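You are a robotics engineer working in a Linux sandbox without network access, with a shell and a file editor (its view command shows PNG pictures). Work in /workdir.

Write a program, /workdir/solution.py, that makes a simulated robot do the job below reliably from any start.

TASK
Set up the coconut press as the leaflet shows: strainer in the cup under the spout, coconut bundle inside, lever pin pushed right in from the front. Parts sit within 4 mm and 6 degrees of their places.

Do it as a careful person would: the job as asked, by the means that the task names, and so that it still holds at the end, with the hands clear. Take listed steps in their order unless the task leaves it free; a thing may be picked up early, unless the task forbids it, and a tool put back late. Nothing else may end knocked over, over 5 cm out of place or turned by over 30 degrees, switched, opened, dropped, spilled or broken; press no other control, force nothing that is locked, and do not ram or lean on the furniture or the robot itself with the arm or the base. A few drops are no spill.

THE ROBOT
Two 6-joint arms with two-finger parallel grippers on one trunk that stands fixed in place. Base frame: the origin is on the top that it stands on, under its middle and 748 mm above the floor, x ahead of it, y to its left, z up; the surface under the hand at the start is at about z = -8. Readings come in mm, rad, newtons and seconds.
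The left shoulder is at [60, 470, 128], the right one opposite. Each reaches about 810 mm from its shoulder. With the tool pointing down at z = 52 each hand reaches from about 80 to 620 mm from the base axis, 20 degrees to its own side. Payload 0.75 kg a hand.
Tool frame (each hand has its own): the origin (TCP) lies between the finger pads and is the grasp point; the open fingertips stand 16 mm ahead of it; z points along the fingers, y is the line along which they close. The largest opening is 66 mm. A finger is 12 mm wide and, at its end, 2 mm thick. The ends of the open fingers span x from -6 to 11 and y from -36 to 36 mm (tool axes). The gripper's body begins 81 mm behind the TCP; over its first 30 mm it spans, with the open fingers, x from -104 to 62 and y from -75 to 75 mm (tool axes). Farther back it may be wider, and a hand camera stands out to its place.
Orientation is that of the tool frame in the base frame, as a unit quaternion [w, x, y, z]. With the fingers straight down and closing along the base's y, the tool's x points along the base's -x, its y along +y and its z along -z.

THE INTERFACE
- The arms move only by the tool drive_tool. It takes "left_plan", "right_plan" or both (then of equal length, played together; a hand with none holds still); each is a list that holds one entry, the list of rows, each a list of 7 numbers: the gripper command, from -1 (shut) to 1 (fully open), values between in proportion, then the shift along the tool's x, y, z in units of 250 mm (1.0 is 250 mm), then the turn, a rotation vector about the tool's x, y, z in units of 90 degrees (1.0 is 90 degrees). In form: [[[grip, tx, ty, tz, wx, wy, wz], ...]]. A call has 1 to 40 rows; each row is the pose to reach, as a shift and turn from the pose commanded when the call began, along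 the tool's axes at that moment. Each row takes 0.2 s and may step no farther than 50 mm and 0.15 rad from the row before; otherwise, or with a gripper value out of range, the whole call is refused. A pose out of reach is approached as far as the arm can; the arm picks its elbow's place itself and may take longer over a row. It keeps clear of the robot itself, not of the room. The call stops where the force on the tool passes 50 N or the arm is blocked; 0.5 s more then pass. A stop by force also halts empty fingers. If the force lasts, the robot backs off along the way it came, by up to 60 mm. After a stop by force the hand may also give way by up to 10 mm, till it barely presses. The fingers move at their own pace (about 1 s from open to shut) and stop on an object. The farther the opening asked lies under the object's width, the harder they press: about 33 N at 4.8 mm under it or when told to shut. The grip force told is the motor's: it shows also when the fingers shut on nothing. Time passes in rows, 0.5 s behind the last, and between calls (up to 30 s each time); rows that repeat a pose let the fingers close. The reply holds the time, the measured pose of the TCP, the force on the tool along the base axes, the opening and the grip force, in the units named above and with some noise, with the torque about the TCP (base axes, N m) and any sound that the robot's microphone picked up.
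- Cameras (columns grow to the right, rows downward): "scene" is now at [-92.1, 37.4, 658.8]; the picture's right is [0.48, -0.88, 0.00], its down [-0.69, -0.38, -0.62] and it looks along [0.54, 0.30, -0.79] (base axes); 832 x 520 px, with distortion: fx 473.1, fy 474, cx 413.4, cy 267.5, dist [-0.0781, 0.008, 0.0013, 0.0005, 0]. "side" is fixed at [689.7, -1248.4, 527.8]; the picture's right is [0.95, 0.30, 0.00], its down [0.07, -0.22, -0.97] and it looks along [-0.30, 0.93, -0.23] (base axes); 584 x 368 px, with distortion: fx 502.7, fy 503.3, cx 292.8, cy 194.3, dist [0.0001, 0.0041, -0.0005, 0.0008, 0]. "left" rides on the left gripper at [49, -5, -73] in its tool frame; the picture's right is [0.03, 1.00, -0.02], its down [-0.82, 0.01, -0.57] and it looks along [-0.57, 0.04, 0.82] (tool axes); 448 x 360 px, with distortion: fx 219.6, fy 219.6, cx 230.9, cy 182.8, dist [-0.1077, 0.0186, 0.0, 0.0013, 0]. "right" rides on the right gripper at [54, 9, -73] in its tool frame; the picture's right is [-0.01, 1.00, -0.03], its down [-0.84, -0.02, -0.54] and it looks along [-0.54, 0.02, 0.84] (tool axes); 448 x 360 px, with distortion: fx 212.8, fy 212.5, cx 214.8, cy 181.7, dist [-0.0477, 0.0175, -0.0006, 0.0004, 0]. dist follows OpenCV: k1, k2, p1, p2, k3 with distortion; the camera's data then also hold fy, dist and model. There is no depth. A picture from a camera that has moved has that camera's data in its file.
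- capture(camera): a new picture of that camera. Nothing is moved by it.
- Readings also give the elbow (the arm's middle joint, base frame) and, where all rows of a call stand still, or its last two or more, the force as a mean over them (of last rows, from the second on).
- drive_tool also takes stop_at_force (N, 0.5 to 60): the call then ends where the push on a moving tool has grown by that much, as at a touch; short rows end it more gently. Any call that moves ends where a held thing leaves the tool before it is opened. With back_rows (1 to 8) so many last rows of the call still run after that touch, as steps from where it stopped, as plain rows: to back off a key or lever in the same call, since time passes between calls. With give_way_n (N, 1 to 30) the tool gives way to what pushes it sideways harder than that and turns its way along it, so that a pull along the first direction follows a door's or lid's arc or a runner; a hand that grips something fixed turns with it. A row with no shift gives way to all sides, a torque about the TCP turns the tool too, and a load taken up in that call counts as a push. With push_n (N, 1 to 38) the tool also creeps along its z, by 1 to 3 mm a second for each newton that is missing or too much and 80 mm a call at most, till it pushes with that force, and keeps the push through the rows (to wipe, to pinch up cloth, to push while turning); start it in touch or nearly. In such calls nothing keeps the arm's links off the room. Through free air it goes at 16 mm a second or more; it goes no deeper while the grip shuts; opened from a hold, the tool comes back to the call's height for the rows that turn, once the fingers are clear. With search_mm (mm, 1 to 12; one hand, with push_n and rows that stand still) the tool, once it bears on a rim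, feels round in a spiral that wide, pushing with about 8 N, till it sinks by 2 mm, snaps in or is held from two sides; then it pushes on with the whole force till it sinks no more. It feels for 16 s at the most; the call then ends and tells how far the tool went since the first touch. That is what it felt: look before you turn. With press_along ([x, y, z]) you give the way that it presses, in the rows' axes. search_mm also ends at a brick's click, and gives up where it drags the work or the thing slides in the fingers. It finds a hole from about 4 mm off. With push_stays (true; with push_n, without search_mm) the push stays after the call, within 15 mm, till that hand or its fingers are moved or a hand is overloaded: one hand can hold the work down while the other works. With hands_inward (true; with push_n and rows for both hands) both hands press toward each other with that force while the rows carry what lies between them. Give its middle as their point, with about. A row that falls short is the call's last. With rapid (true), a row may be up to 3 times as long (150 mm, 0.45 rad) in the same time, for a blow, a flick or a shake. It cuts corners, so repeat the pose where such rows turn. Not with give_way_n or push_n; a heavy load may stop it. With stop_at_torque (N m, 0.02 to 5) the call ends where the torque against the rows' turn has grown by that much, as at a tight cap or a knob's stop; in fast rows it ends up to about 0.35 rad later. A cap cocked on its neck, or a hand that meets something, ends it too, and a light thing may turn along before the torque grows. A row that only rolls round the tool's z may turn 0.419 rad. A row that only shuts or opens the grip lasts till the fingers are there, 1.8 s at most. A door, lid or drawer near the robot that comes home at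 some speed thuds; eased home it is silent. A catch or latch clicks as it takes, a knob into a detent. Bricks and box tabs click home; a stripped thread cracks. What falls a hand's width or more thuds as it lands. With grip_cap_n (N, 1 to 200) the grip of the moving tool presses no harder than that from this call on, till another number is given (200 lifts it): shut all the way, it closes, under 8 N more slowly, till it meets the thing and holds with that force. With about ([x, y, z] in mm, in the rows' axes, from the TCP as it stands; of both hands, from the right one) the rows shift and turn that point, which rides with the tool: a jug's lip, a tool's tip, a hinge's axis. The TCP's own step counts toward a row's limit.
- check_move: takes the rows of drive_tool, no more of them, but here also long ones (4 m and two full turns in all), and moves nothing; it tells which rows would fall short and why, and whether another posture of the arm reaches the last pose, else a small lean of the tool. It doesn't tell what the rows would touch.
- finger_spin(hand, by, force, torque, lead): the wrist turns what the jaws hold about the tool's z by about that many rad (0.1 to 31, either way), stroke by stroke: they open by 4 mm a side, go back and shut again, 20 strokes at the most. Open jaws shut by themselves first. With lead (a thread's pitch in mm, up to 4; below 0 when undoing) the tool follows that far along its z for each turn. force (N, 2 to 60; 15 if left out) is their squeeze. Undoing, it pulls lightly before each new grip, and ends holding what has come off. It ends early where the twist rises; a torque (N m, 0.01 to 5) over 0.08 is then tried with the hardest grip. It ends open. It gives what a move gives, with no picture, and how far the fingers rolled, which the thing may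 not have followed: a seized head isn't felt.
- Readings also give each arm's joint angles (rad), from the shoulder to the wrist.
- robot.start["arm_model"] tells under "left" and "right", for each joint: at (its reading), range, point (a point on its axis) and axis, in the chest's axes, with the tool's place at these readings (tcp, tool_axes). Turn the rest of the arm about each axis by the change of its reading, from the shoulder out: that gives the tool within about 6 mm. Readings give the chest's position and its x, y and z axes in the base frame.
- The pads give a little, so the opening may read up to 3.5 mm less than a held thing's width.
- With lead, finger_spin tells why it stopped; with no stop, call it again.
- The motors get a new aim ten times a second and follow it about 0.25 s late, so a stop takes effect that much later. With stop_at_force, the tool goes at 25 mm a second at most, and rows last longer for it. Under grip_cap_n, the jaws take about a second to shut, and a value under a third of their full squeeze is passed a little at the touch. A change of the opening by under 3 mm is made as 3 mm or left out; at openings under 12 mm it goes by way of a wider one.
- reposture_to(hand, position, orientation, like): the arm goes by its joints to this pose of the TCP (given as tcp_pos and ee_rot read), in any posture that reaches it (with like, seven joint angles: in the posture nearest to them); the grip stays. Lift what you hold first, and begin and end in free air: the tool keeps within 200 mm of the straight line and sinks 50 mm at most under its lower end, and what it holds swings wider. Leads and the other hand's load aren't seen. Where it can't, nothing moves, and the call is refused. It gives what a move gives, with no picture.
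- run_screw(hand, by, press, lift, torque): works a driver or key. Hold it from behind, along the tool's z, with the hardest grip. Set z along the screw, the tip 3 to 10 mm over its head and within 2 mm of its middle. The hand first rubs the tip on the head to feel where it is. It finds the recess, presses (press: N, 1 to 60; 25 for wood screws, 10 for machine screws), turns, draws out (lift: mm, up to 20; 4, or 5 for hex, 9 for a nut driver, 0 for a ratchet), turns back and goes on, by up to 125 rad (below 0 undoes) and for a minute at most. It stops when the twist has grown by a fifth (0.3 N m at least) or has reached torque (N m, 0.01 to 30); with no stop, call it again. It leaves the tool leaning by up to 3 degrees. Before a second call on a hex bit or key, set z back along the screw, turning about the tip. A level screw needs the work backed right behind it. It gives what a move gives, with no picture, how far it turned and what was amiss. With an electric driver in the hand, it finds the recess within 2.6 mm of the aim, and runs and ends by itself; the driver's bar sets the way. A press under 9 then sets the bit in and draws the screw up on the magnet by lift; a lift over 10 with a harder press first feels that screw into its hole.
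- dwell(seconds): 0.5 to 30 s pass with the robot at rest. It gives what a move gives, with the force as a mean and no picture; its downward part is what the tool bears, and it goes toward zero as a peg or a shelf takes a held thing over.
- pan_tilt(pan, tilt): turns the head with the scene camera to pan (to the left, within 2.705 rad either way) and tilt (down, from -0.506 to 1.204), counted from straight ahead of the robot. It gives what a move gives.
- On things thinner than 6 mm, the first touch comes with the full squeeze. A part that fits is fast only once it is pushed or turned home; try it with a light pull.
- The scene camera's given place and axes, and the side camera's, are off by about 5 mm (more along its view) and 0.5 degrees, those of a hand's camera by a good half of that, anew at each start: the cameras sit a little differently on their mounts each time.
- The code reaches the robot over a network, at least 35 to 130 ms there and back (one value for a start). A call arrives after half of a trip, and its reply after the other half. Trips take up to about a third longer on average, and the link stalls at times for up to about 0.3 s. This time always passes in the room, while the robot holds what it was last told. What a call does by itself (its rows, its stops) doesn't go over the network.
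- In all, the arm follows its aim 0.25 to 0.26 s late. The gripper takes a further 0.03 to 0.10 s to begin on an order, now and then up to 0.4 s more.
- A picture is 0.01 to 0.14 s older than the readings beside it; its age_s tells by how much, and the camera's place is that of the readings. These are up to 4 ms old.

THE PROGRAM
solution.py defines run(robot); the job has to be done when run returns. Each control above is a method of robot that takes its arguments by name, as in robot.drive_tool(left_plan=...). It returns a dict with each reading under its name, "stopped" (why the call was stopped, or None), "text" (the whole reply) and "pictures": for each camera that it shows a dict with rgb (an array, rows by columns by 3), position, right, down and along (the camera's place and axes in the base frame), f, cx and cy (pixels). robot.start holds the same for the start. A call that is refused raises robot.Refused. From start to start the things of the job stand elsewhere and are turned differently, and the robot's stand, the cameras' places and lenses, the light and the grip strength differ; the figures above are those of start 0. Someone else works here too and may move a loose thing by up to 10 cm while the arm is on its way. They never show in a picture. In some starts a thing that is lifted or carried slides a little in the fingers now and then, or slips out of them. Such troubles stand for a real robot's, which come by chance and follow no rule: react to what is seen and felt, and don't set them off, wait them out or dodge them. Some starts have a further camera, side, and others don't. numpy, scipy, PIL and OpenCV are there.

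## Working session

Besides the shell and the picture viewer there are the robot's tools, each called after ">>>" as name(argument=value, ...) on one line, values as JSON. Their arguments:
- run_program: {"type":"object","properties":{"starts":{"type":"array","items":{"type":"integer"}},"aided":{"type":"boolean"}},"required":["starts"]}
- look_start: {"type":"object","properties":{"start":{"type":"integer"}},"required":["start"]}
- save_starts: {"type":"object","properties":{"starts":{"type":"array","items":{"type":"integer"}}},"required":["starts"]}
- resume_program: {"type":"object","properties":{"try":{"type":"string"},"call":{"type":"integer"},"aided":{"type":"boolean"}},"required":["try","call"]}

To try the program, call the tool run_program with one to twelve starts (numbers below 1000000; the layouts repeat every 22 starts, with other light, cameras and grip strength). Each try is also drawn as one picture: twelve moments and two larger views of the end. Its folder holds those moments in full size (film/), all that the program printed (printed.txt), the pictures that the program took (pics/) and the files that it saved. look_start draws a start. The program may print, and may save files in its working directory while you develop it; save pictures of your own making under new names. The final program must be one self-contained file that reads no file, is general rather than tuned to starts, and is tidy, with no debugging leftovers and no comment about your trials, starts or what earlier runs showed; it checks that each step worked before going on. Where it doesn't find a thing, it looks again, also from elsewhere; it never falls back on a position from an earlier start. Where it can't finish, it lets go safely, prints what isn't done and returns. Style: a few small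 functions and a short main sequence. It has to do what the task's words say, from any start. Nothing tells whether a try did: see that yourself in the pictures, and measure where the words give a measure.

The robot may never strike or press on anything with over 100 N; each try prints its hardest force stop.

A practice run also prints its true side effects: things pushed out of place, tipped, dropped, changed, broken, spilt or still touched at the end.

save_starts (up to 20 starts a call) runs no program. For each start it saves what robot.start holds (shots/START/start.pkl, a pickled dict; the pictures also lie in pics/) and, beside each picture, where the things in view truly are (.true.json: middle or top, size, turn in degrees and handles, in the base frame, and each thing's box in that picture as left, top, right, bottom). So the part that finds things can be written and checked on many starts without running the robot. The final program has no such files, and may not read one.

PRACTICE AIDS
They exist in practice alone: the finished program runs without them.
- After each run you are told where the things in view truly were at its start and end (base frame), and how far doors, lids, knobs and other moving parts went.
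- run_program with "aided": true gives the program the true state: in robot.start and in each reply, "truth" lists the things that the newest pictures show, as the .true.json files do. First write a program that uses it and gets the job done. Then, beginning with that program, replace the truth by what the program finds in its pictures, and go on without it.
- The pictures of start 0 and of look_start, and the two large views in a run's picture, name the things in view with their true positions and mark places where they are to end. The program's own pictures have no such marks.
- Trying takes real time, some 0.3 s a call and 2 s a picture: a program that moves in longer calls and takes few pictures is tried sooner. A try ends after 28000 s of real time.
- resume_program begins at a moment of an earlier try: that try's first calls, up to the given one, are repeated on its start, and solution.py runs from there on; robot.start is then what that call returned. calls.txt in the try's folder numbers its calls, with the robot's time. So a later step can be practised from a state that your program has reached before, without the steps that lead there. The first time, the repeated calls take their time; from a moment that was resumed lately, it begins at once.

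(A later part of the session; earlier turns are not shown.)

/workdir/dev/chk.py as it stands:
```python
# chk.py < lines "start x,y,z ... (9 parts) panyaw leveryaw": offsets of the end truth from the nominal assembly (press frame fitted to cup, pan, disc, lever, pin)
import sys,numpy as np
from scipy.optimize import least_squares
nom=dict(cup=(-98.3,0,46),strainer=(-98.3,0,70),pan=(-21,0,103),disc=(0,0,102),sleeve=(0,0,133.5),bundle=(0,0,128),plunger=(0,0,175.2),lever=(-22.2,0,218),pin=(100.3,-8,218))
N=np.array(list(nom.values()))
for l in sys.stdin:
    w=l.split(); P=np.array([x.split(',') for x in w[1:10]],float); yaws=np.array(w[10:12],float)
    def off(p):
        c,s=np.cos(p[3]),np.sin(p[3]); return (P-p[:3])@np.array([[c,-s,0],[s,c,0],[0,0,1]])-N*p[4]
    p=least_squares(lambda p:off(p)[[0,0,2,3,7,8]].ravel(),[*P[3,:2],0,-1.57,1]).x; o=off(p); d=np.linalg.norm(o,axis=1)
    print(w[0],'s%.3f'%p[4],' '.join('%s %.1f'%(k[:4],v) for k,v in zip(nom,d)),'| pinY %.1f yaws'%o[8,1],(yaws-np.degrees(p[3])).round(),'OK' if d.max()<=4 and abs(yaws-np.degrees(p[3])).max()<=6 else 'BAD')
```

>>> run_program(starts=[219,220,221,222,223,224])

```text
start 219: the program ran to its end; ended at 836 s after 548 calls; force stops 0; side effects: none; picture: runs/043_start219/film.png
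truly, at the start (base frame, mm): milk cup middle [287.0, 327.0, 22.0], turned -91.0 degrees; milk strainer middle [191.0, 371.0, 11.0], turned -154.0 degrees; spouted pan middle [409.0, 335.0, 10.0], turned -72.0 degrees; drain disc middle [518.0, 478.0, 5.0], turned -148.0 degrees; pierced sleeve middle [557.0, -143.0, 34.0], turned -93.0 degrees; coconut bundle middle [133.0, 37.0, 18.0], turned -104.0 degrees; plunger middle [454.0, 139.0, 25.0], turned -107.0 degrees; press lever middle [215.0, 158.0, 13.0], turned -94.0 degrees; pivot pin middle [486.0, -26.0, 9.0], turned -101.0 degrees; powder drawer middle [294.0, -400.0, 22.0], turned -68.0 degrees; spacer middle [248.0, -321.0, 13.0], turned -60.0 degrees; clamp plate middle [451.0, -526.0, 15.0], turned -92.0 degrees; copper hopper middle [427.0, -321.0, 28.0], turned -81.0 degrees; plate rest middle [451.0, -526.0, 6.0], turned -92.0 degrees; spacer middle [263.0, -258.0, 13.0], turned -47.0 degrees; picture leaflet middle [604.0, -566.0, 123.0], turned -95.0 degrees
truly, at the end (base frame, mm): milk cup middle [357.0, 197.0, 42.0], turned 177.0 degrees; milk strainer middle [356.0, 197.0, 64.0], turned -170.0 degrees; spouted pan middle [355.0, 125.0, 95.0], turned -92.0 degrees; drain disc middle [355.0, 105.0, 94.0], turned -11.0 degrees; pierced sleeve middle [354.0, 104.0, 123.0], turned -69.0 degrees; coconut bundle middle [356.0, 106.0, 118.0], turned -145.0 degrees; plunger middle [354.0, 103.0, 162.0], turned -107.0 degrees; press lever middle [355.0, 126.0, 200.0], turned -91.0 degrees; pivot pin middle [345.0, 14.0, 200.0], turned -93.0 degrees; woven tray middle [214.0, 725.0, 12.0], turned -92.0 degrees; powder drawer middle [294.0, -400.0, 22.0], turned -68.0 degrees; spacer middle [248.0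, -321.0, 13.0], turned -60.0 degrees; clamp plate middle [451.0, -526.0, 15.0], turned -92.0 degrees; drip plate middle [430.0, 645.0, 8.0], turned -68.0 degrees; plate rest middle [451.0, -526.0, 6.0], turned -92.0 degrees; coffee cup middle [397.0, 804.0, 35.0], turned -42.0 degrees
Setback: the disc is not where it should be

start 220: the program ran to its end; ended at 706 s after 479 calls; force stops 0; side effects: none; picture: runs/043_start220/film.png
truly, at the start (base frame, mm): milk cup middle [89.0, 266.0, 15.0], turned 96.0 degrees; milk strainer middle [214.0, 499.0, 4.0], turned 137.0 degrees; spouted pan middle [343.0, 471.0, 3.0], turned -63.0 degrees; drain disc middle [416.0, 352.0, -2.0], turned 73.0 degrees; pierced sleeve middle [509.0, 522.0, 27.0], turned 22.0 degrees; coconut bundle middle [224.0, -92.0, 11.0], turned -103.0 degrees; plunger middle [444.0, -93.0, 18.0], turned -55.0 degrees; press lever middle [193.0, 161.0, 5.0], turned -79.0 degrees; pivot pin middle [335.0, -13.0, 1.0], turned -73.0 degrees; powder drawer middle [290.0, -349.0, 15.0], turned -97.0 degrees; clamp plate middle [481.0, -475.0, 8.0], turned -84.0 degrees; plate rest middle [481.0, -475.0, -2.0], turned -84.0 degrees; spacer middle [291.0, -254.0, 6.0], turned -92.0 degrees; picture leaflet middle [604.0, 221.0, 123.0], turned -83.0 degrees; copper hopper middle [475.0, -249.0, 21.0], turned -99.0 degrees; wing nut middle [297.0, -202.0, 4.0], turned -46.0 degrees
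truly, at the end (base frame, mm): milk cup middle [329.0, 254.0, 35.0], turned 10.0 degrees; milk strainer middle [329.0, 254.0, 57.0], turned 113.0 degrees; spouted pan middle [337.0, 183.0, 88.0], turned -88.0 degrees; drain disc middle [339.0, 164.0, 87.0], turned 33.0 degrees; pierced sleeve middle [339.0, 164.0, 116.0], turned -154.0 degrees; coconut bundle middle [337.0, 163.0, 111.0], turned -25.0 degrees; plunger middle [339.0, 165.0, 156.0], turned 71.0 degrees; press lever middle [336.0, 184.0, 194.0], turned -86.0 degrees; pivot pin middle [338.0, 71.0, 194.0], turned -84.0 degrees; powder drawer middle [290.0, -349.0, 15.0], turned -97.0 degrees; woven tray middle [135.0, 748.0, 5.0], turned -85.0 degrees; drip plate middle [388.0, 723.0, 1.0], turned -86.0 degrees; coffee cup middle [310.0, 860.0, 27.0], turned -61.0 degrees; clamp plate middle [481.0, -475.0, 8.0], turned -84.0 degrees; plate rest middle [481.0, -475.0, -2.0], turned -84.0 degrees; spacer middle [291.0, -254.0, 6.0], turned -92.0 degrees

start 221: the program ran to its end; ended at 760 s after 539 calls; force stops 0; side effects: none; picture: runs/043_start221/film.png
truly, at the start (base frame, mm): milk cup middle [118.0, 324.0, 17.0], turned 44.0 degrees; milk strainer middle [215.0, 410.0, 6.0], turned -67.0 degrees; spouted pan middle [327.0, 410.0, 5.0], turned -100.0 degrees; drain disc middle [463.0, 511.0, 0.0], turned -84.0 degrees; pierced sleeve middle [369.0, 305.0, 30.0], turned 173.0 degrees; coconut bundle middle [328.0, -55.0, 13.0], turned -74.0 degrees; plunger middle [411.0, 99.0, 21.0], turned -83.0 degrees; press lever middle [210.0, 107.0, 8.0], turned -85.0 degrees; pivot pin middle [336.0, -136.0, 3.0], turned -99.0 degrees; powder drawer middle [277.0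, -393.0, 16.0], turned -79.0 degrees; washing-up liquid middle [435.0, -269.0, 95.0], turned 175.0 degrees; copper hopper middle [450.0, -375.0, 24.0], turned -48.0 degrees; clamp plate middle [468.0, -504.0, 9.0], turned -86.0 degrees; plate rest middle [468.0, -504.0, 0.0], turned -86.0 degrees; drip plate middle [301.0, 670.0, 2.0], turned -107.0 degrees; wing nut middle [339.0, -261.0, 4.0], turned -135.0 degrees
truly, at the end (base frame, mm): milk cup middle [292.0, 230.0, 39.0], turned -148.0 degrees; milk strainer middle [292.0, 231.0, 62.0], turned -108.0 degrees; spouted pan middle [296.0, 157.0, 94.0], turned -85.0 degrees; drain disc middle [298.0, 136.0, 93.0], turned 126.0 degrees; pierced sleeve middle [298.0, 136.0, 123.0], turned 104.0 degrees; coconut bundle middle [298.0, 134.0, 118.0], turned 94.0 degrees; plunger middle [298.0, 136.0, 164.0], turned -79.0 degrees; press lever middle [297.0, 157.0, 204.0], turned -86.0 degrees; pivot pin middle [298.0, 39.0, 205.0], turned -86.0 degrees; drip plate middle [301.0, 670.0, 2.0], turned -107.0 degrees; powder drawer middle [277.0, -393.0, 16.0], turned -79.0 degrees; woven tray middle [109.0, 712.0, 6.0], turned -83.0 degrees; coffee cup middle [273.0, 822.0, 27.0], turned -51.0 degrees; clamp plate middle [468.0, -504.0, 9.0], turned -86.0 degrees; copper hopper middle [450.0, -375.0, 24.0], turned -48.0 degrees; plate rest middle [468.0, -504.0, 0.0], turned -86.0 degrees

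start 222: the program ran to its end; ended at 652 s after 462 calls; force stops 0; side effects: none; picture: runs/043_start222/film.png
truly, at the start (base frame, mm): milk cup middle [323.0, 382.0, 18.0], turned -126.0 degrees; milk strainer middle [272.0, 479.0, 7.0], turned -103.0 degrees; spouted pan middle [84.0, 235.0, 6.0], turned 89.0 degrees; drain disc middle [447.0, 583.0, 1.0], turned -52.0 degrees; pierced sleeve middle [431.0, 369.0, 31.0], turned 98.0 degrees; coconut bundle middle [122.0, -4.0, 14.0], turned -111.0 degrees; plunger middle [467.0, 164.0, 22.0], turned 113.0 degrees; press lever middle [197.0, 200.0, 9.0], turned -99.0 degrees; pivot pin middle [450.0, 39.0, 4.0], turned -74.0 degrees; clamp plate middle [395.0, -509.0, 11.0], turned -77.0 degrees; plate rest middle [395.0, -509.0, 1.0], turned -77.0 degrees; picture leaflet middle [572.0, -523.0, 123.0], turned -93.0 degrees; powder drawer middle [177.0, -320.0, 19.0], turned -90.0 degrees; wing nut middle [299.0, -243.0, 6.0], turned -151.0 degrees; copper hopper middle [446.0, -254.0, 26.0], turned -150.0 degrees; wing nut middle [248.0, -215.0, 6.0], turned -90.0 degrees
truly, at the end (base frame, mm): milk cup middle [336.0, 269.0, 39.0], turned 140.0 degrees; milk strainer middle [336.0, 269.0, 63.0], turned -151.0 degrees; spouted pan middle [331.0, 193.0, 95.0], turned -92.0 degrees; drain disc middle [330.0, 172.0, 94.0], turned 170.0 degrees; pierced sleeve middle [329.0, 173.0, 124.0], turned 23.0 degrees; coconut bundle middle [332.0, 174.0, 119.0], turned -158.0 degrees; plunger middle [329.0, 174.0, 165.0], turned 110.0 degrees; press lever middle [332.0, 195.0, 205.0], turned -93.0 degrees; pivot pin middle [317.0, 78.0, 205.0], turned -93.0 degrees; clamp plate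 middle [395.0, -509.0, 11.0], turned -77.0 degrees; plate rest middle [395.0, -509.0, 1.0], turned -77.0 degrees; woven tray middle [241.0, 819.0, 7.0], turned -142.0 degrees; powder drawer middle [177.0, -320.0, 19.0], turned -90.0 degrees; drip plate middle [450.0, 749.0, 3.0], turned -124.0 degrees; picture leaflet middle [572.0, -523.0, 123.0], turned -93.0 degrees; wing nut middle [299.0, -243.0, 6.0], turned -151.0 degrees

start 223: the program ran to its end; ended at 740 s after 527 calls; force stops 0; side effects: none; picture: runs/043_start223/film.png
truly, at the start (base frame, mm): milk cup middle [122.0, 306.0, 24.0], turned -101.0 degrees; milk strainer middle [263.0, 414.0, 11.0], turned -76.0 degrees; spouted pan middle [360.0, 432.0, 10.0], turned -91.0 degrees; drain disc middle [367.0, 559.0, 5.0], turned -30.0 degrees; pierced sleeve middle [496.0, 414.0, 38.0], turned -147.0 degrees; coconut bundle middle [306.0, -78.0, 20.0], turned -101.0 degrees; plunger middle [83.0, 82.0, 28.0], turned -122.0 degrees; press lever middle [255.0, 187.0, 14.0], turned -97.0 degrees; pivot pin middle [373.0, -21.0, 9.0], turned -95.0 degrees; clamp plate middle [364.0, -486.0, 14.0], turned -115.0 degrees; plate rest middle [364.0, -486.0, 5.0], turned -115.0 degrees; powder drawer middle [252.0, -344.0, 22.0], turned -124.0 degrees; picture leaflet middle [546.0, -540.0, 137.0], turned -96.0 degrees; copper hopper middle [402.0, -266.0, 26.0], turned -91.0 degrees; wing nut middle [291.0, -246.0, 9.0], turned -145.0 degrees; spacer middle [169.0, -272.0, 13.0], turned -41.0 degrees
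truly, at the end (base frame, mm): milk cup middle [348.0, 269.0, 47.0], turned -93.0 degrees; milk strainer middle [348.0, 269.0, 72.0], turned -128.0 degrees; spouted pan middle [340.0, 189.0, 107.0], turned -96.0 degrees; drain disc middle [337.0, 166.0, 106.0], turned -172.0 degrees; pierced sleeve middle [336.0, 165.0, 139.0], turned -154.0 degrees; coconut bundle middle [339.0, 167.0, 133.0], turned -134.0 degrees; plunger middle [336.0, 164.0, 183.0], turned -174.0 degrees; press lever middle [339.0, 190.0, 227.0], turned -96.0 degrees; pivot pin middle [318.0, 63.0, 227.0], turned -99.0 degrees; clamp plate middle [364.0, -486.0, 14.0], turned -115.0 degrees; plate rest middle [364.0, -486.0, 5.0], turned -115.0 degrees; woven tray middle [252.0, 779.0, 11.0], turned -96.0 degrees; powder drawer middle [252.0, -344.0, 22.0], turned -124.0 degrees; picture leaflet middle [546.0, -540.0, 137.0], turned -96.0 degrees; drip plate middle [454.0, 701.0, 7.0], turned -129.0 degrees; copper hopper middle [402.0, -266.0, 26.0], turned -91.0 degrees

start 224: the program ran to its end; ended at 767 s after 514 calls; force stops 0; side effects: none; picture: runs/043_start224/film.png
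truly, at the start (base frame, mm): milk cup middle [168.0, 338.0, 22.0], turned -88.0 degrees; milk strainer middle [324.0, 493.0, 10.0], turned -126.0 degrees; spouted pan middle [334.0, 382.0, 9.0], turned -105.0 degrees; drain disc middle [451.0, 93.0, 4.0], turned 77.0 degrees; pierced sleeve middle [437.0, 217.0, 35.0], turned -128.0 degrees; coconut bundle middle [290.0, -64.0, 18.0], turned -78.0 degrees; plunger middle [470.0, 400.0, 25.0], turned 71.0 degrees; press lever middle [245.0, 149.0, 12.0], turned -95.0 degrees; pivot pin middle [368.0, -99.0, 7.0], turned -92.0 degrees; powder drawer middle [249.0, -379.0, 22.0], turned -77.0 degrees; clamp plate middle [423.0, -562.0, 14.0], turned -111.0 degrees; plate rest middle [423.0, -562.0, 4.0], turned -111.0 degrees; copper hopper middle [468.0, -325.0, 25.0], turned -110.0 degrees; spacer middle [171.0, -297.0, 13.0], turned -138.0 degrees; spacer middle [274.0, -239.0, 13.0], turned -133.0 degrees; picture leaflet middle [601.0, -552.0, 128.0], turned -91.0 degrees
truly, at the end (base frame, mm): milk cup middle [332.0, 231.0, 44.0], turned -90.0 degrees; milk strainer middle [332.0, 231.0, 67.0], turned 113.0 degrees; spouted pan middle [331.0, 153.0, 100.0], turned -91.0 degrees; drain disc middle [331.0, 131.0, 99.0], turned 90.0 degrees; pierced sleeve middle [332.0, 132.0, 130.0], turned -125.0 degrees; coconut bundle middle [331.0, 130.0, 125.0], turned 100.0 degrees; plunger middle [332.0, 133.0, 172.0], turned 24.0 degrees; press lever middle [332.0, 156.0, 213.0], turned -91.0 degrees; pivot pin middle [321.0, 35.0, 213.0], turned -90.0 degrees; powder drawer middle [249.0, -379.0, 22.0], turned -77.0 degrees; woven tray middle [192.0, 736.0, 11.0], turned -91.0 degrees; clamp plate middle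 [423.0, -562.0, 14.0], turned -111.0 degrees; plate rest middle [423.0, -562.0, 4.0], turned -111.0 degrees; drip plate middle [426.0, 685.0, 6.0], turned -55.0 degrees; coffee cup middle [393.0, 818.0, 34.0], turned -80.0 degrees; spacer middle [171.0, -297.0, 13.0], turned -138.0 degrees
```

```bash
cd /workdir; cat > dev/ends2.txt <<'E'
219 357,197,42 356,197,64 355,125,95 355,105,94 354,104,123 356,106,118 354,103,162 355,126,200 345,14,200 -92 -91
220 329,254,35 329,254,57 337,183,88 339,164,87 339,164,116 337,163,111 339,165,156 336,184,194 338,71,194 -88 -86
221 292,230,39 292,231,62 296,157,94 298,136,93 298,136,123 298,134,118 298,136,164 297,157,204 298,39,205 -85 -86
222 336,269,39 336,269,63 331,193,95 330,172,94 329,173,124 332,174,119 329,174,165 332,195,205 317,78,205 -92 -93
223 348,269,47 348,269,72 340,189,107 337,166,106 336,165,139 339,167,133 336,164,183 339,190,227 318,63,227 -96 -96
224 332,231,44 332,231,67 331,153,100 331,131,99 332,132,130 331,130,125 332,133,172 332,156,213 321,35,213 -91 -91
E
python dev/chk.py < dev/ends2.txt; cmp solution.py dev/solution_043.py && echo same
```

```text
219 s0.921 cup 0.6 stra 1.2 pan 0.6 disc 1.0 slee 2.1 bund 1.4 plun 3.1 leve 0.6 pin 0.5 | pinY -0.0 yaws [-1.  0.] OK
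220 s0.923 cup 0.6 stra 0.7 pan 0.9 disc 1.2 slee 1.2 bund 1.1 plun 2.3 leve 0.2 pin 1.0 | pinY -0.9 yaws [-3. -1.] OK
221 s0.962 cup 0.4 stra 0.9 pan 1.3 disc 0.4 slee 0.4 bund 2.0 plun 0.8 leve 0.6 pin 0.7 | pinY 0.5 yaws [ 1. -0.] OK
222 s0.966 cup 0.8 stra 0.9 pan 1.1 disc 1.7 slee 1.4 bund 1.9 plun 1.7 leve 0.6 pin 0.8 | pinY 0.1 yaws [1. 0.] OK
223 s1.047 cup 0.1 stra 0.2 pan 0.8 disc 0.7 slee 2.1 bund 1.9 plun 3.0 leve 0.7 pin 0.2 | pinY 0.1 yaws [-0. -0.] OK
224 s0.986 cup 0.9 stra 1.0 pan 0.9 disc 2.2 slee 1.7 bund 3.3 plun 1.5 leve 1.3 pin 0.8 | pinY -0.4 yaws [-0. -0.] OK
same
```

>>> run_program(starts=[226,227,228,229,230,231])

```text
start 226: the program ran to its end; ended at 701 s after 448 calls; force stops 0; side effects: none; picture: runs/044_start226/film.png
truly, at the start (base frame, mm): milk cup middle [165.0, 252.0, 22.0], turned -112.0 degrees; milk strainer middle [261.0, 474.0, 11.0], turned -78.0 degrees; spouted pan middle [396.0, 400.0, 10.0], turned -129.0 degrees; drain disc middle [230.0, 353.0, 6.0], turned 70.0 degrees; pierced sleeve middle [600.0, 476.0, 35.0], turned -6.0 degrees; coconut bundle middle [312.0, -119.0, 19.0], turned -125.0 degrees; plunger middle [456.0, 67.0, 26.0], turned -162.0 degrees; press lever middle [239.0, 144.0, 13.0], turned -93.0 degrees; pivot pin middle [409.0, -53.0, 9.0], turned -71.0 degrees; powder drawer middle [243.0, -362.0, 22.0], turned -46.0 degrees; clamp plate middle [443.0, -486.0, 16.0], turned -87.0 degrees; plate rest middle [443.0, -486.0, 6.0], turned -87.0 degrees; copper hopper middle [450.0, -302.0, 28.0], turned -76.0 degrees; wing nut middle [297.0, -255.0, 11.0], turned -96.0 degrees; picture leaflet middle [595.0, -569.0, 133.0], turned -95.0 degrees; spacer middle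 [195.0, -254.0, 15.0], turned -62.0 degrees
truly, at the end (base frame, mm): milk cup middle [382.0, 224.0, 43.0], turned 153.0 degrees; milk strainer middle [383.0, 224.0, 65.0], turned -128.0 degrees; spouted pan middle [375.0, 153.0, 96.0], turned -95.0 degrees; drain disc middle [374.0, 133.0, 95.0], turned 20.0 degrees; pierced sleeve middle [374.0, 133.0, 124.0], turned -26.0 degrees; coconut bundle middle [375.0, 133.0, 119.0], turned -129.0 degrees; plunger middle [373.0, 133.0, 163.0], turned -49.0 degrees; press lever middle [374.0, 155.0, 202.0], turned -94.0 degrees; pivot pin middle [358.0, 42.0, 202.0], turned -95.0 degrees; powder drawer middle [243.0, -362.0, 22.0], turned -46.0 degrees; woven tray middle [293.0, 791.0, 12.0], turned -77.0 degrees; clamp plate middle [443.0, -486.0, 16.0], turned -87.0 degrees; plate rest middle [443.0, -486.0, 6.0], turned -87.0 degrees; drip plate middle [475.0, 655.0, 7.0], turned -91.0 degrees; wing nut middle [297.0, -255.0, 11.0], turned -96.0 degrees; copper hopper middle [450.0, -302.0, 28.0], turned -76.0 degrees

start 227: the program ran to its end; ended at 788 s after 558 calls; force stops 0; side effects: none; picture: runs/044_start227/film.png
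truly, at the start (base frame, mm): milk cup middle [252.0, 308.0, 14.0], turned -103.0 degrees; milk strainer middle [170.0, 367.0, 2.0], turned -140.0 degrees; spouted pan middle [376.0, 394.0, 1.0], turned -96.0 degrees; drain disc middle [382.0, 275.0, -4.0], turned -44.0 degrees; pierced sleeve middle [515.0, 457.0, 27.0], turned -30.0 degrees; coconut bundle middle [172.0, -86.0, 10.0], turned -98.0 degrees; plunger middle [346.0, -113.0, 17.0], turned 101.0 degrees; press lever middle [275.0, 115.0, 4.0], turned -93.0 degrees; pivot pin middle [455.0, -145.0, 0.0], turned -72.0 degrees; powder drawer middle [253.0, -409.0, 14.0], turned -112.0 degrees; copper hopper middle [432.0, -425.0, 20.0], turned -55.0 degrees; clamp plate middle [416.0, -566.0, 7.0], turned -96.0 degrees; plate rest middle [416.0, -566.0, -3.0], turned -96.0 degrees; wing nut middle [283.0, -304.0, 1.0], turned -136.0 degrees; wing nut middle [359.0, -281.0, 1.0], turned -89.0 degrees; picture leaflet middle [570.0, -614.0, 120.0], turned -96.0 degrees
truly, at the end (base frame, mm): milk cup middle [376.0, 188.0, 35.0], turned 161.0 degrees; milk strainer middle [375.0, 188.0, 58.0], turned -114.0 degrees; spouted pan middle [367.0, 113.0, 89.0], turned -97.0 degrees; drain disc middle [365.0, 93.0, 88.0], turned -20.0 degrees; pierced sleeve middle [365.0, 92.0, 119.0], turned -51.0 degrees; coconut bundle middle [364.0, 93.0, 113.0], turned 4.0 degrees; plunger middle [365.0, 92.0, 159.0], turned -70.0 degrees; press lever middle [367.0, 115.0, 199.0], turned -96.0 degrees; pivot pin middle [347.0, 0.0, 199.0], turned -96.0 degrees; woven tray middle [288.0, 719.0, 3.0], turned -99.0 degrees; powder drawer middle [253.0, -409.0, 14.0], turned -112.0 degrees; clamp plate middle [416.0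, -566.0, 7.0], turned -96.0 degrees; copper hopper middle [432.0, -425.0, 20.0], turned -55.0 degrees; plate rest middle [416.0, -566.0, -3.0], turned -96.0 degrees; wing nut middle [283.0, -304.0, 1.0], turned -136.0 degrees; drip plate middle [478.0, 655.0, -2.0], turned -81.0 degrees

start 228: the program ran to its end; ended at 624 s after 431 calls; force stops 0; side effects: none; picture: runs/044_start228/film.png
truly, at the start (base frame, mm): milk cup middle [92.0, 329.0, 18.0], turned 134.0 degrees; milk strainer middle [214.0, 469.0, 6.0], turned -90.0 degrees; spouted pan middle [336.0, 341.0, 5.0], turned -110.0 degrees; drain disc middle [345.0, 514.0, 0.0], turned 0.0 degrees; pierced sleeve middle [39.0, -122.0, 30.0], turned -161.0 degrees; coconut bundle middle [210.0, -87.0, 14.0], turned -110.0 degrees; plunger middle [471.0, 401.0, 21.0], turned -125.0 degrees; press lever middle [126.0, 105.0, 8.0], turned -92.0 degrees; pivot pin middle [308.0, -73.0, 4.0], turned -60.0 degrees; powder drawer middle [266.0, -375.0, 17.0], turned -88.0 degrees; clamp plate middle [438.0, -530.0, 10.0], turned -87.0 degrees; plate rest middle [438.0, -530.0, 0.0], turned -87.0 degrees; spacer middle [185.0, -330.0, 9.0], turned -100.0 degrees; copper hopper middle [456.0, -319.0, 25.0], turned -53.0 degrees; wing nut middle [249.0, -271.0, 6.0], turned -95.0 degrees; picture leaflet middle [598.0, -551.0, 121.0], turned -87.0 degrees
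truly, at the end (base frame, mm): milk cup middle [272.0, 205.0, 38.0], turned -92.0 degrees; milk strainer middle [272.0, 205.0, 61.0], turned -131.0 degrees; spouted pan middle [275.0, 133.0, 93.0], turned -87.0 degrees; drain disc middle [276.0, 113.0, 92.0], turned -132.0 degrees; pierced sleeve middle [277.0, 112.0, 122.0], turned -147.0 degrees; coconut bundle middle [276.0, 112.0, 116.0], turned -154.0 degrees; plunger middle [277.0, 112.0, 162.0], turned -89.0 degrees; press lever middle [275.0, 134.0, 201.0], turned -86.0 degrees; pivot pin middle [275.0, 18.0, 201.0], turned -86.0 degrees; drip plate middle [315.0, 673.0, 3.0], turned -51.0 degrees; powder drawer middle [266.0, -375.0, 17.0], turned -88.0 degrees; coffee cup middle [286.0, 804.0, 30.0], turned -43.0 degrees; woven tray middle [97.0, 721.0, 8.0], turned -82.0 degrees; clamp plate middle [438.0, -530.0, 10.0], turned -87.0 degrees; plate rest middle [438.0, -530.0, 0.0], turned -87.0 degrees; spacer middle [185.0, -330.0, 9.0], turned -100.0 degrees

start 229: the program ran to its end; ended at 674 s after 460 calls; force stops 0; side effects: none; picture: runs/044_start229/film.png
truly, at the start (base frame, mm): milk cup middle [243.0, 381.0, 21.0], turned -67.0 degrees; milk strainer middle [314.0, 520.0, 9.0], turned -98.0 degrees; spouted pan middle [434.0, 506.0, 8.0], turned -156.0 degrees; drain disc middle [208.0, 553.0, 3.0], turned -159.0 degrees; pierced sleeve middle [503.0, -103.0, 34.0], turned 85.0 degrees; coconut bundle middle [264.0, -61.0, 17.0], turned 29.0 degrees; plunger middle [347.0, 384.0, 24.0], turned -16.0 degrees; press lever middle [200.0, 210.0, 11.0], turned -77.0 degrees; pivot pin middle [393.0, -111.0, 7.0], turned -103.0 degrees; powder drawer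 middle [300.0, -333.0, 20.0], turned -108.0 degrees; washing-up liquid middle [169.0, -268.0, 98.0], turned 47.0 degrees; clamp plate middle [446.0, -489.0, 14.0], turned -94.0 degrees; plate rest middle [446.0, -489.0, 3.0], turned -94.0 degrees; copper hopper middle [450.0, -326.0, 24.0], turned -77.0 degrees; picture leaflet middle [602.0, -529.0, 124.0], turned -94.0 degrees; spacer middle [247.0, -229.0, 12.0], turned -59.0 degrees
truly, at the end (base frame, mm): milk cup middle [369.0, 264.0, 43.0], turned -161.0 degrees; milk strainer middle [370.0, 263.0, 66.0], turned -148.0 degrees; spouted pan middle [363.0, 189.0, 99.0], turned -93.0 degrees; drain disc middle [362.0, 167.0, 98.0], turned 92.0 degrees; pierced sleeve middle [363.0, 168.0, 129.0], turned 71.0 degrees; coconut bundle middle [361.0, 169.0, 124.0], turned 53.0 degrees; plunger middle [363.0, 168.0, 171.0], turned -64.0 degrees; press lever middle [363.0, 190.0, 212.0], turned -93.0 degrees; pivot pin middle [348.0, 70.0, 212.0], turned -93.0 degrees; woven tray middle [250.0, 776.0, 10.0], turned -94.0 degrees; washing-up liquid middle [169.0, -268.0, 98.0], turned 47.0 degrees; powder drawer middle [300.0, -333.0, 20.0], turned -108.0 degrees; clamp plate middle [446.0, -489.0, 14.0], turned -94.0 degrees; plate rest middle [446.0, -489.0, 3.0], turned -94.0 degrees; copper hopper middle [450.0, -326.0, 24.0], turned -77.0 degrees; drip plate middle [475.0, 720.0, 5.0], turned -49.0 degrees

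start 230: the program ran to its end; ended at 773 s after 493 calls; force stops 0; side effects: none; picture: runs/044_start230/film.png
truly, at the start (base frame, mm): milk cup middle [226.0, 358.0, 18.0], turned -28.0 degrees; milk strainer middle [252.0, 507.0, 5.0], turned 135.0 degrees; spouted pan middle [336.0, 443.0, 4.0], turned -102.0 degrees; drain disc middle [435.0, 86.0, -1.0], turned 29.0 degrees; pierced sleeve middle [473.0, -100.0, 32.0], turned 39.0 degrees; coconut bundle middle [289.0, -15.0, 13.0], turned 81.0 degrees; plunger middle [450.0, 515.0, 21.0], turned -65.0 degrees; press lever middle [183.0, 173.0, 7.0], turned -88.0 degrees; pivot pin middle [374.0, -105.0, 2.0], turned -77.0 degrees; clamp plate middle [416.0, -485.0, 8.0], turned -94.0 degrees; powder drawer middle [236.0, -338.0, 17.0], turned -114.0 degrees; plate rest middle [416.0, -485.0, -2.0], turned -94.0 degrees; copper hopper middle [376.0, -312.0, 19.0], turned -52.0 degrees; picture leaflet middle [572.0, -526.0, 131.0], turned -94.0 degrees; drip plate middle [410.0, 709.0, 1.0], turned -58.0 degrees; wing nut middle [358.0, -231.0, 2.0], turned -120.0 degrees
truly, at the end (base frame, mm): milk cup middle [340.0, 276.0, 41.0], turned -118.0 degrees; milk strainer middle [341.0, 276.0, 66.0], turned 86.0 degrees; spouted pan middle [336.0, 193.0, 101.0], turned -93.0 degrees; drain disc middle [334.0, 170.0, 100.0], turned 154.0 degrees; pierced sleeve middle [334.0, 172.0, 134.0], turned 122.0 degrees; coconut bundle middle [332.0, 169.0, 128.0], turned 154.0 degrees; plunger middle [333.0, 172.0, 178.0], turned -114.0 degrees; press lever middle [335.0, 195.0, 222.0], turned -93.0 degrees; pivot pin middle [319.0, 67.0, 223.0], turned -92.0 degrees; clamp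 plate middle [416.0, -485.0, 8.0], turned -94.0 degrees; powder drawer middle [236.0, -338.0, 17.0], turned -114.0 degrees; plate rest middle [416.0, -485.0, -2.0], turned -94.0 degrees; woven tray middle [215.0, 817.0, 5.0], turned -104.0 degrees; drip plate middle [410.0, 709.0, 1.0], turned -58.0 degrees; copper hopper middle [376.0, -312.0, 19.0], turned -52.0 degrees; picture leaflet middle [572.0, -526.0, 131.0], turned -94.0 degrees

start 231: the program ran to its end; ended at 675 s after 459 calls; force stops 0; side effects: none; picture: runs/044_start231/film.png
truly, at the start (base frame, mm): milk cup middle [197.0, 365.0, 14.0], turned -82.0 degrees; milk strainer middle [278.0, 504.0, 3.0], turned -96.0 degrees; spouted pan middle [312.0, 387.0, 2.0], turned -97.0 degrees; drain disc middle [376.0, 252.0, -2.0], turned -180.0 degrees; pierced sleeve middle [314.0, -123.0, 27.0], turned -32.0 degrees; coconut bundle middle [255.0, -40.0, 11.0], turned -108.0 degrees; plunger middle [516.0, 497.0, 18.0], turned -64.0 degrees; press lever middle [144.0, 71.0, 5.0], turned -86.0 degrees; pivot pin middle [395.0, 7.0, 1.0], turned -58.0 degrees; powder drawer middle [261.0, -363.0, 16.0], turned -53.0 degrees; clamp plate middle [484.0, -530.0, 8.0], turned -99.0 degrees; copper hopper middle [482.0, -336.0, 22.0], turned -106.0 degrees; plate rest middle [484.0, -530.0, -2.0], turned -99.0 degrees; spacer middle [247.0, -257.0, 7.0], turned -55.0 degrees; washing-up liquid middle [494.0, -219.0, 93.0], turned -60.0 degrees; wing nut middle [321.0, -232.0, 3.0], turned -72.0 degrees
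truly, at the end (base frame, mm): milk cup middle [292.0, 246.0, 35.0], turned -167.0 degrees; milk strainer middle [292.0, 245.0, 57.0], turned 149.0 degrees; spouted pan middle [298.0, 174.0, 88.0], turned -85.0 degrees; drain disc middle [301.0, 154.0, 87.0], turned 125.0 degrees; pierced sleeve middle [300.0, 153.0, 116.0], turned -29.0 degrees; coconut bundle middle [301.0, 156.0, 111.0], turned -180.0 degrees; plunger middle [300.0, 154.0, 155.0], turned -14.0 degrees; press lever middle [297.0, 176.0, 194.0], turned -85.0 degrees; pivot pin middle [300.0, 62.0, 194.0], turned -86.0 degrees; drip plate middle [267.0, 729.0, 0.0], turned -95.0 degrees; powder drawer middle [261.0, -363.0, 16.0], turned -53.0 degrees; coffee cup middle [289.0, 836.0, 26.0], turned -58.0 degrees; woven tray middle [71.0, 757.0, 5.0], turned -82.0 degrees; clamp plate middle [484.0, -530.0, 8.0], turned -99.0 degrees; plate rest middle [484.0, -530.0, -2.0], turned -99.0 degrees; spacer middle [247.0, -257.0, 7.0], turned -55.0 degrees
```

```bash
cd /workdir; cat >> dev/ends2.txt <<'E'
226 382,224,43 383,224,65 375,153,96 374,133,95 374,133,124 375,133,119 373,133,163 374,155,202 358,42,202 -95 -94
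227 376,188,35 375,188,58 367,113,89 365,93,88 365,92,119 364,93,113 365,92,159 367,115,199 347,0,199 -97 -96
228 272,205,38 272,205,61 275,133,93 276,113,92 277,112,122 276,112,116 277,112,162 275,134,201 275,18,201 -87 -86
229 369,264,43 370,263,66 363,189,99 362,167,98 363,168,129 361,169,124 363,168,171 363,190,212 348,70,212 -93 -93
230 340,276,41 341,276,66 336,193,101 334,170,100 334,172,134 332,169,128 333,172,178 335,195,222 319,67,223 -93 -93
231 292,246,35 292,245,57 298,174,88 301,154,87 300,153,116 301,156,111 300,154,155 297,176,194 300,62,194 -85 -85
E
tail -6 dev/ends2.txt | python dev/chk.py; cmp solution.py dev/solution_043.py && cmp solution.py runs/044_start231/solution.py && echo same
grep -nE "open\(['\"]|pickle|truth|TODO|dbg|start [0-9]" solution.py; grep -n "print(" solution.py
ls runs/044_start231/film; python - <<'E'
import cv2,glob,numpy as np
T=[]
for d in sorted(glob.glob('/workdir/runs/04[34]_*')):
    f=sorted(glob.glob(d+'/pics/*.png'),key=lambda f:int(f.split('/')[-1].split('_')[0]))[-1]
    im=cv2.resize(cv2.imread(f),(373,300)); cv2.putText(im,d[-3:],(4,20),0,.7,(0,255,255),2); T.append(im)
cv2.imwrite('/tmp/a.png',np.vstack([np.hstack(T[i:i+4]) for i in (0,4,8)]))
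E
```

```text
226 s0.924 cup 0.4 stra 1.4 pan 0.3 disc 0.9 slee 0.9 bund 1.7 plun 0.9 leve 1.6 pin 0.3 | pinY 0.3 yaws [0. 1.] OK
227 s0.956 cup 0.8 stra 1.1 pan 1.0 disc 1.0 slee 2.0 bund 1.4 plun 2.1 leve 0.5 pin 0.6 | pinY 0.3 yaws [-1.  0.] OK
228 s0.944 cup 0.9 stra 0.7 pan 0.9 disc 0.8 slee 1.2 bund 1.0 plun 1.7 leve 0.5 pin 0.7 | pinY 0.7 yaws [-0.  1.] OK
229 s0.982 cup 0.4 stra 1.9 pan 0.8 disc 0.8 slee 0.9 bund 1.7 plun 1.4 leve 0.7 pin 0.5 | pinY 0.5 yaws [1. 1.] OK
230 s1.057 cup 0.8 stra 1.1 pan 1.0 disc 1.6 slee 0.8 bund 3.2 plun 1.2 leve 0.7 pin 0.9 | pinY -0.2 yaws [0. 0.] OK
231 s0.926 cup 0.3 stra 0.7 pan 0.4 disc 1.6 slee 2.0 bund 1.6 plun 1.1 leve 1.1 pin 0.3 | pinY -0.2 yaws [0. 0.] OK
same
1762:                print("Setback:", setback)
1779:        print("Not done: these parts are not in their places:", ", ".join(undone))
00_0s.png
01_31s.png
02_63s.png
03_106s.png
04_139s.png
05_181s.png
06_228s.png
07_288s.png
08_357s.png
09_447s.png
10_553s.png
11_675s.png
```

View /tmp/a.png

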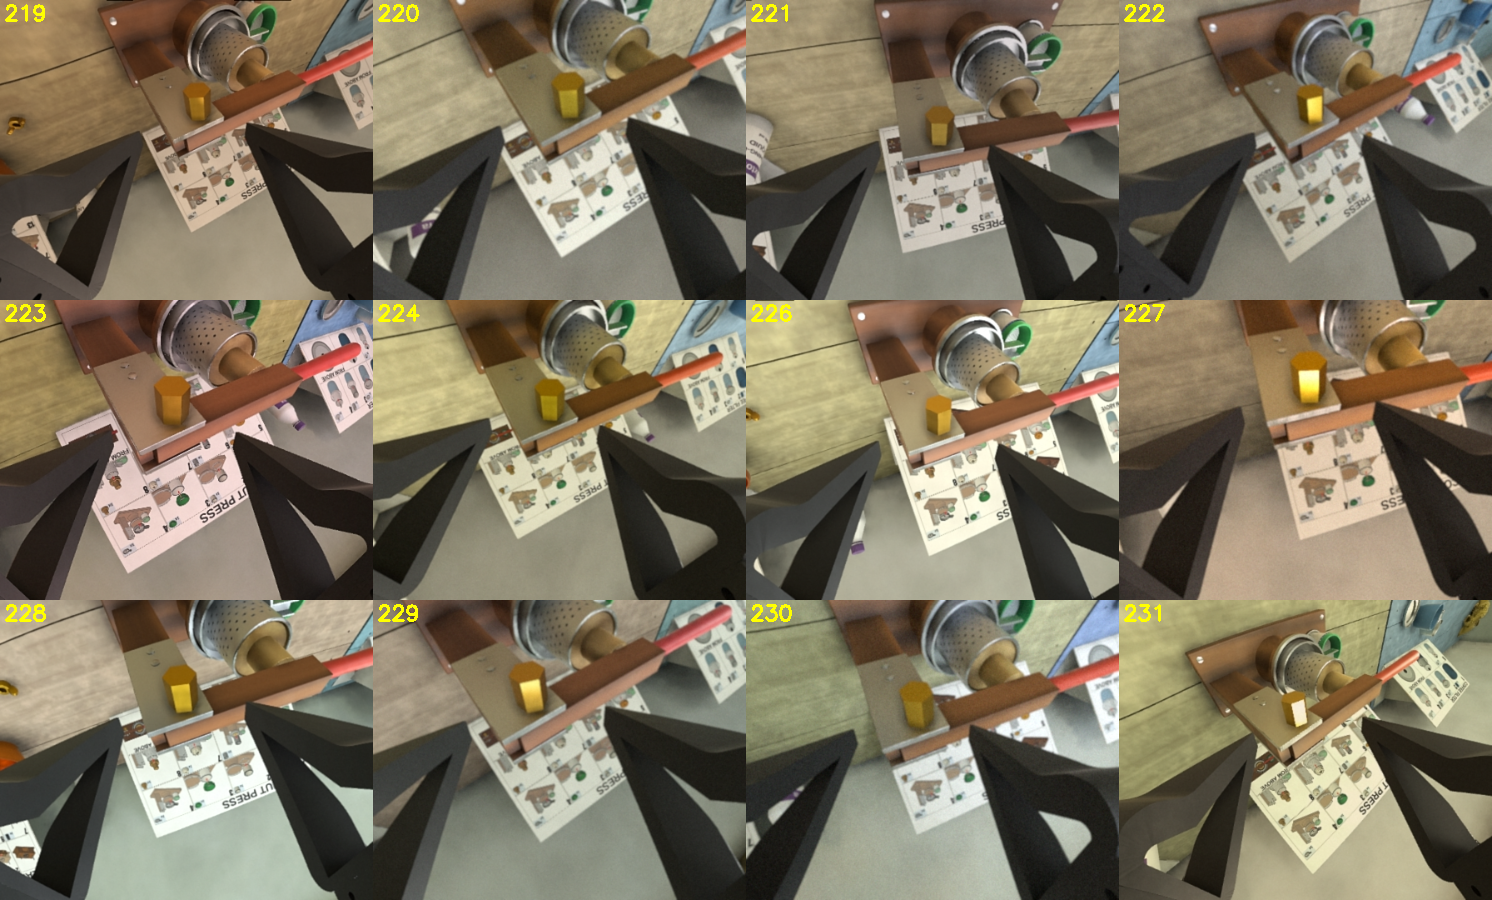

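View /workdir/runs/044_start231/film.png

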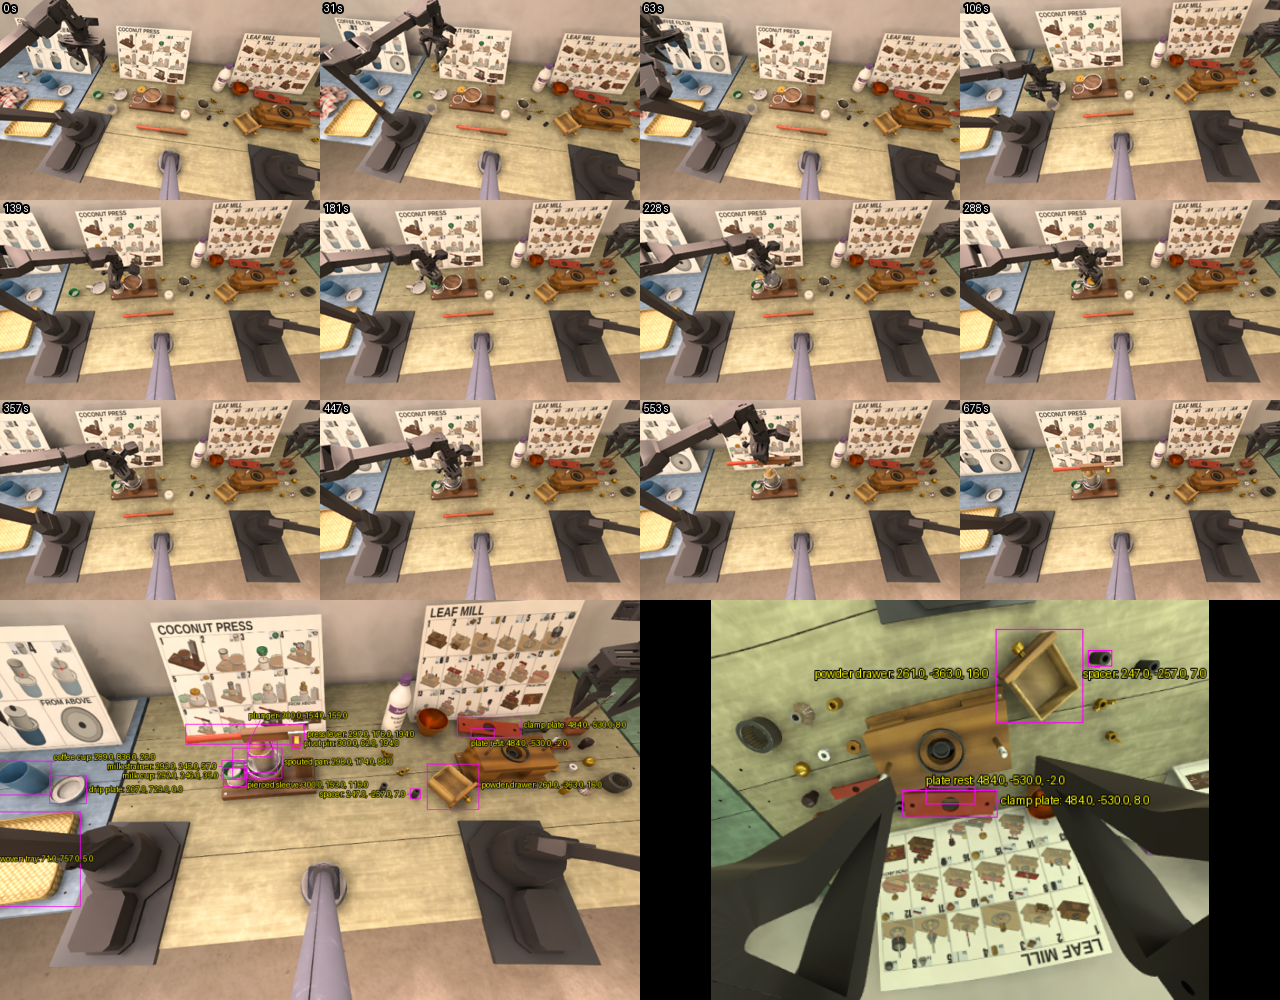

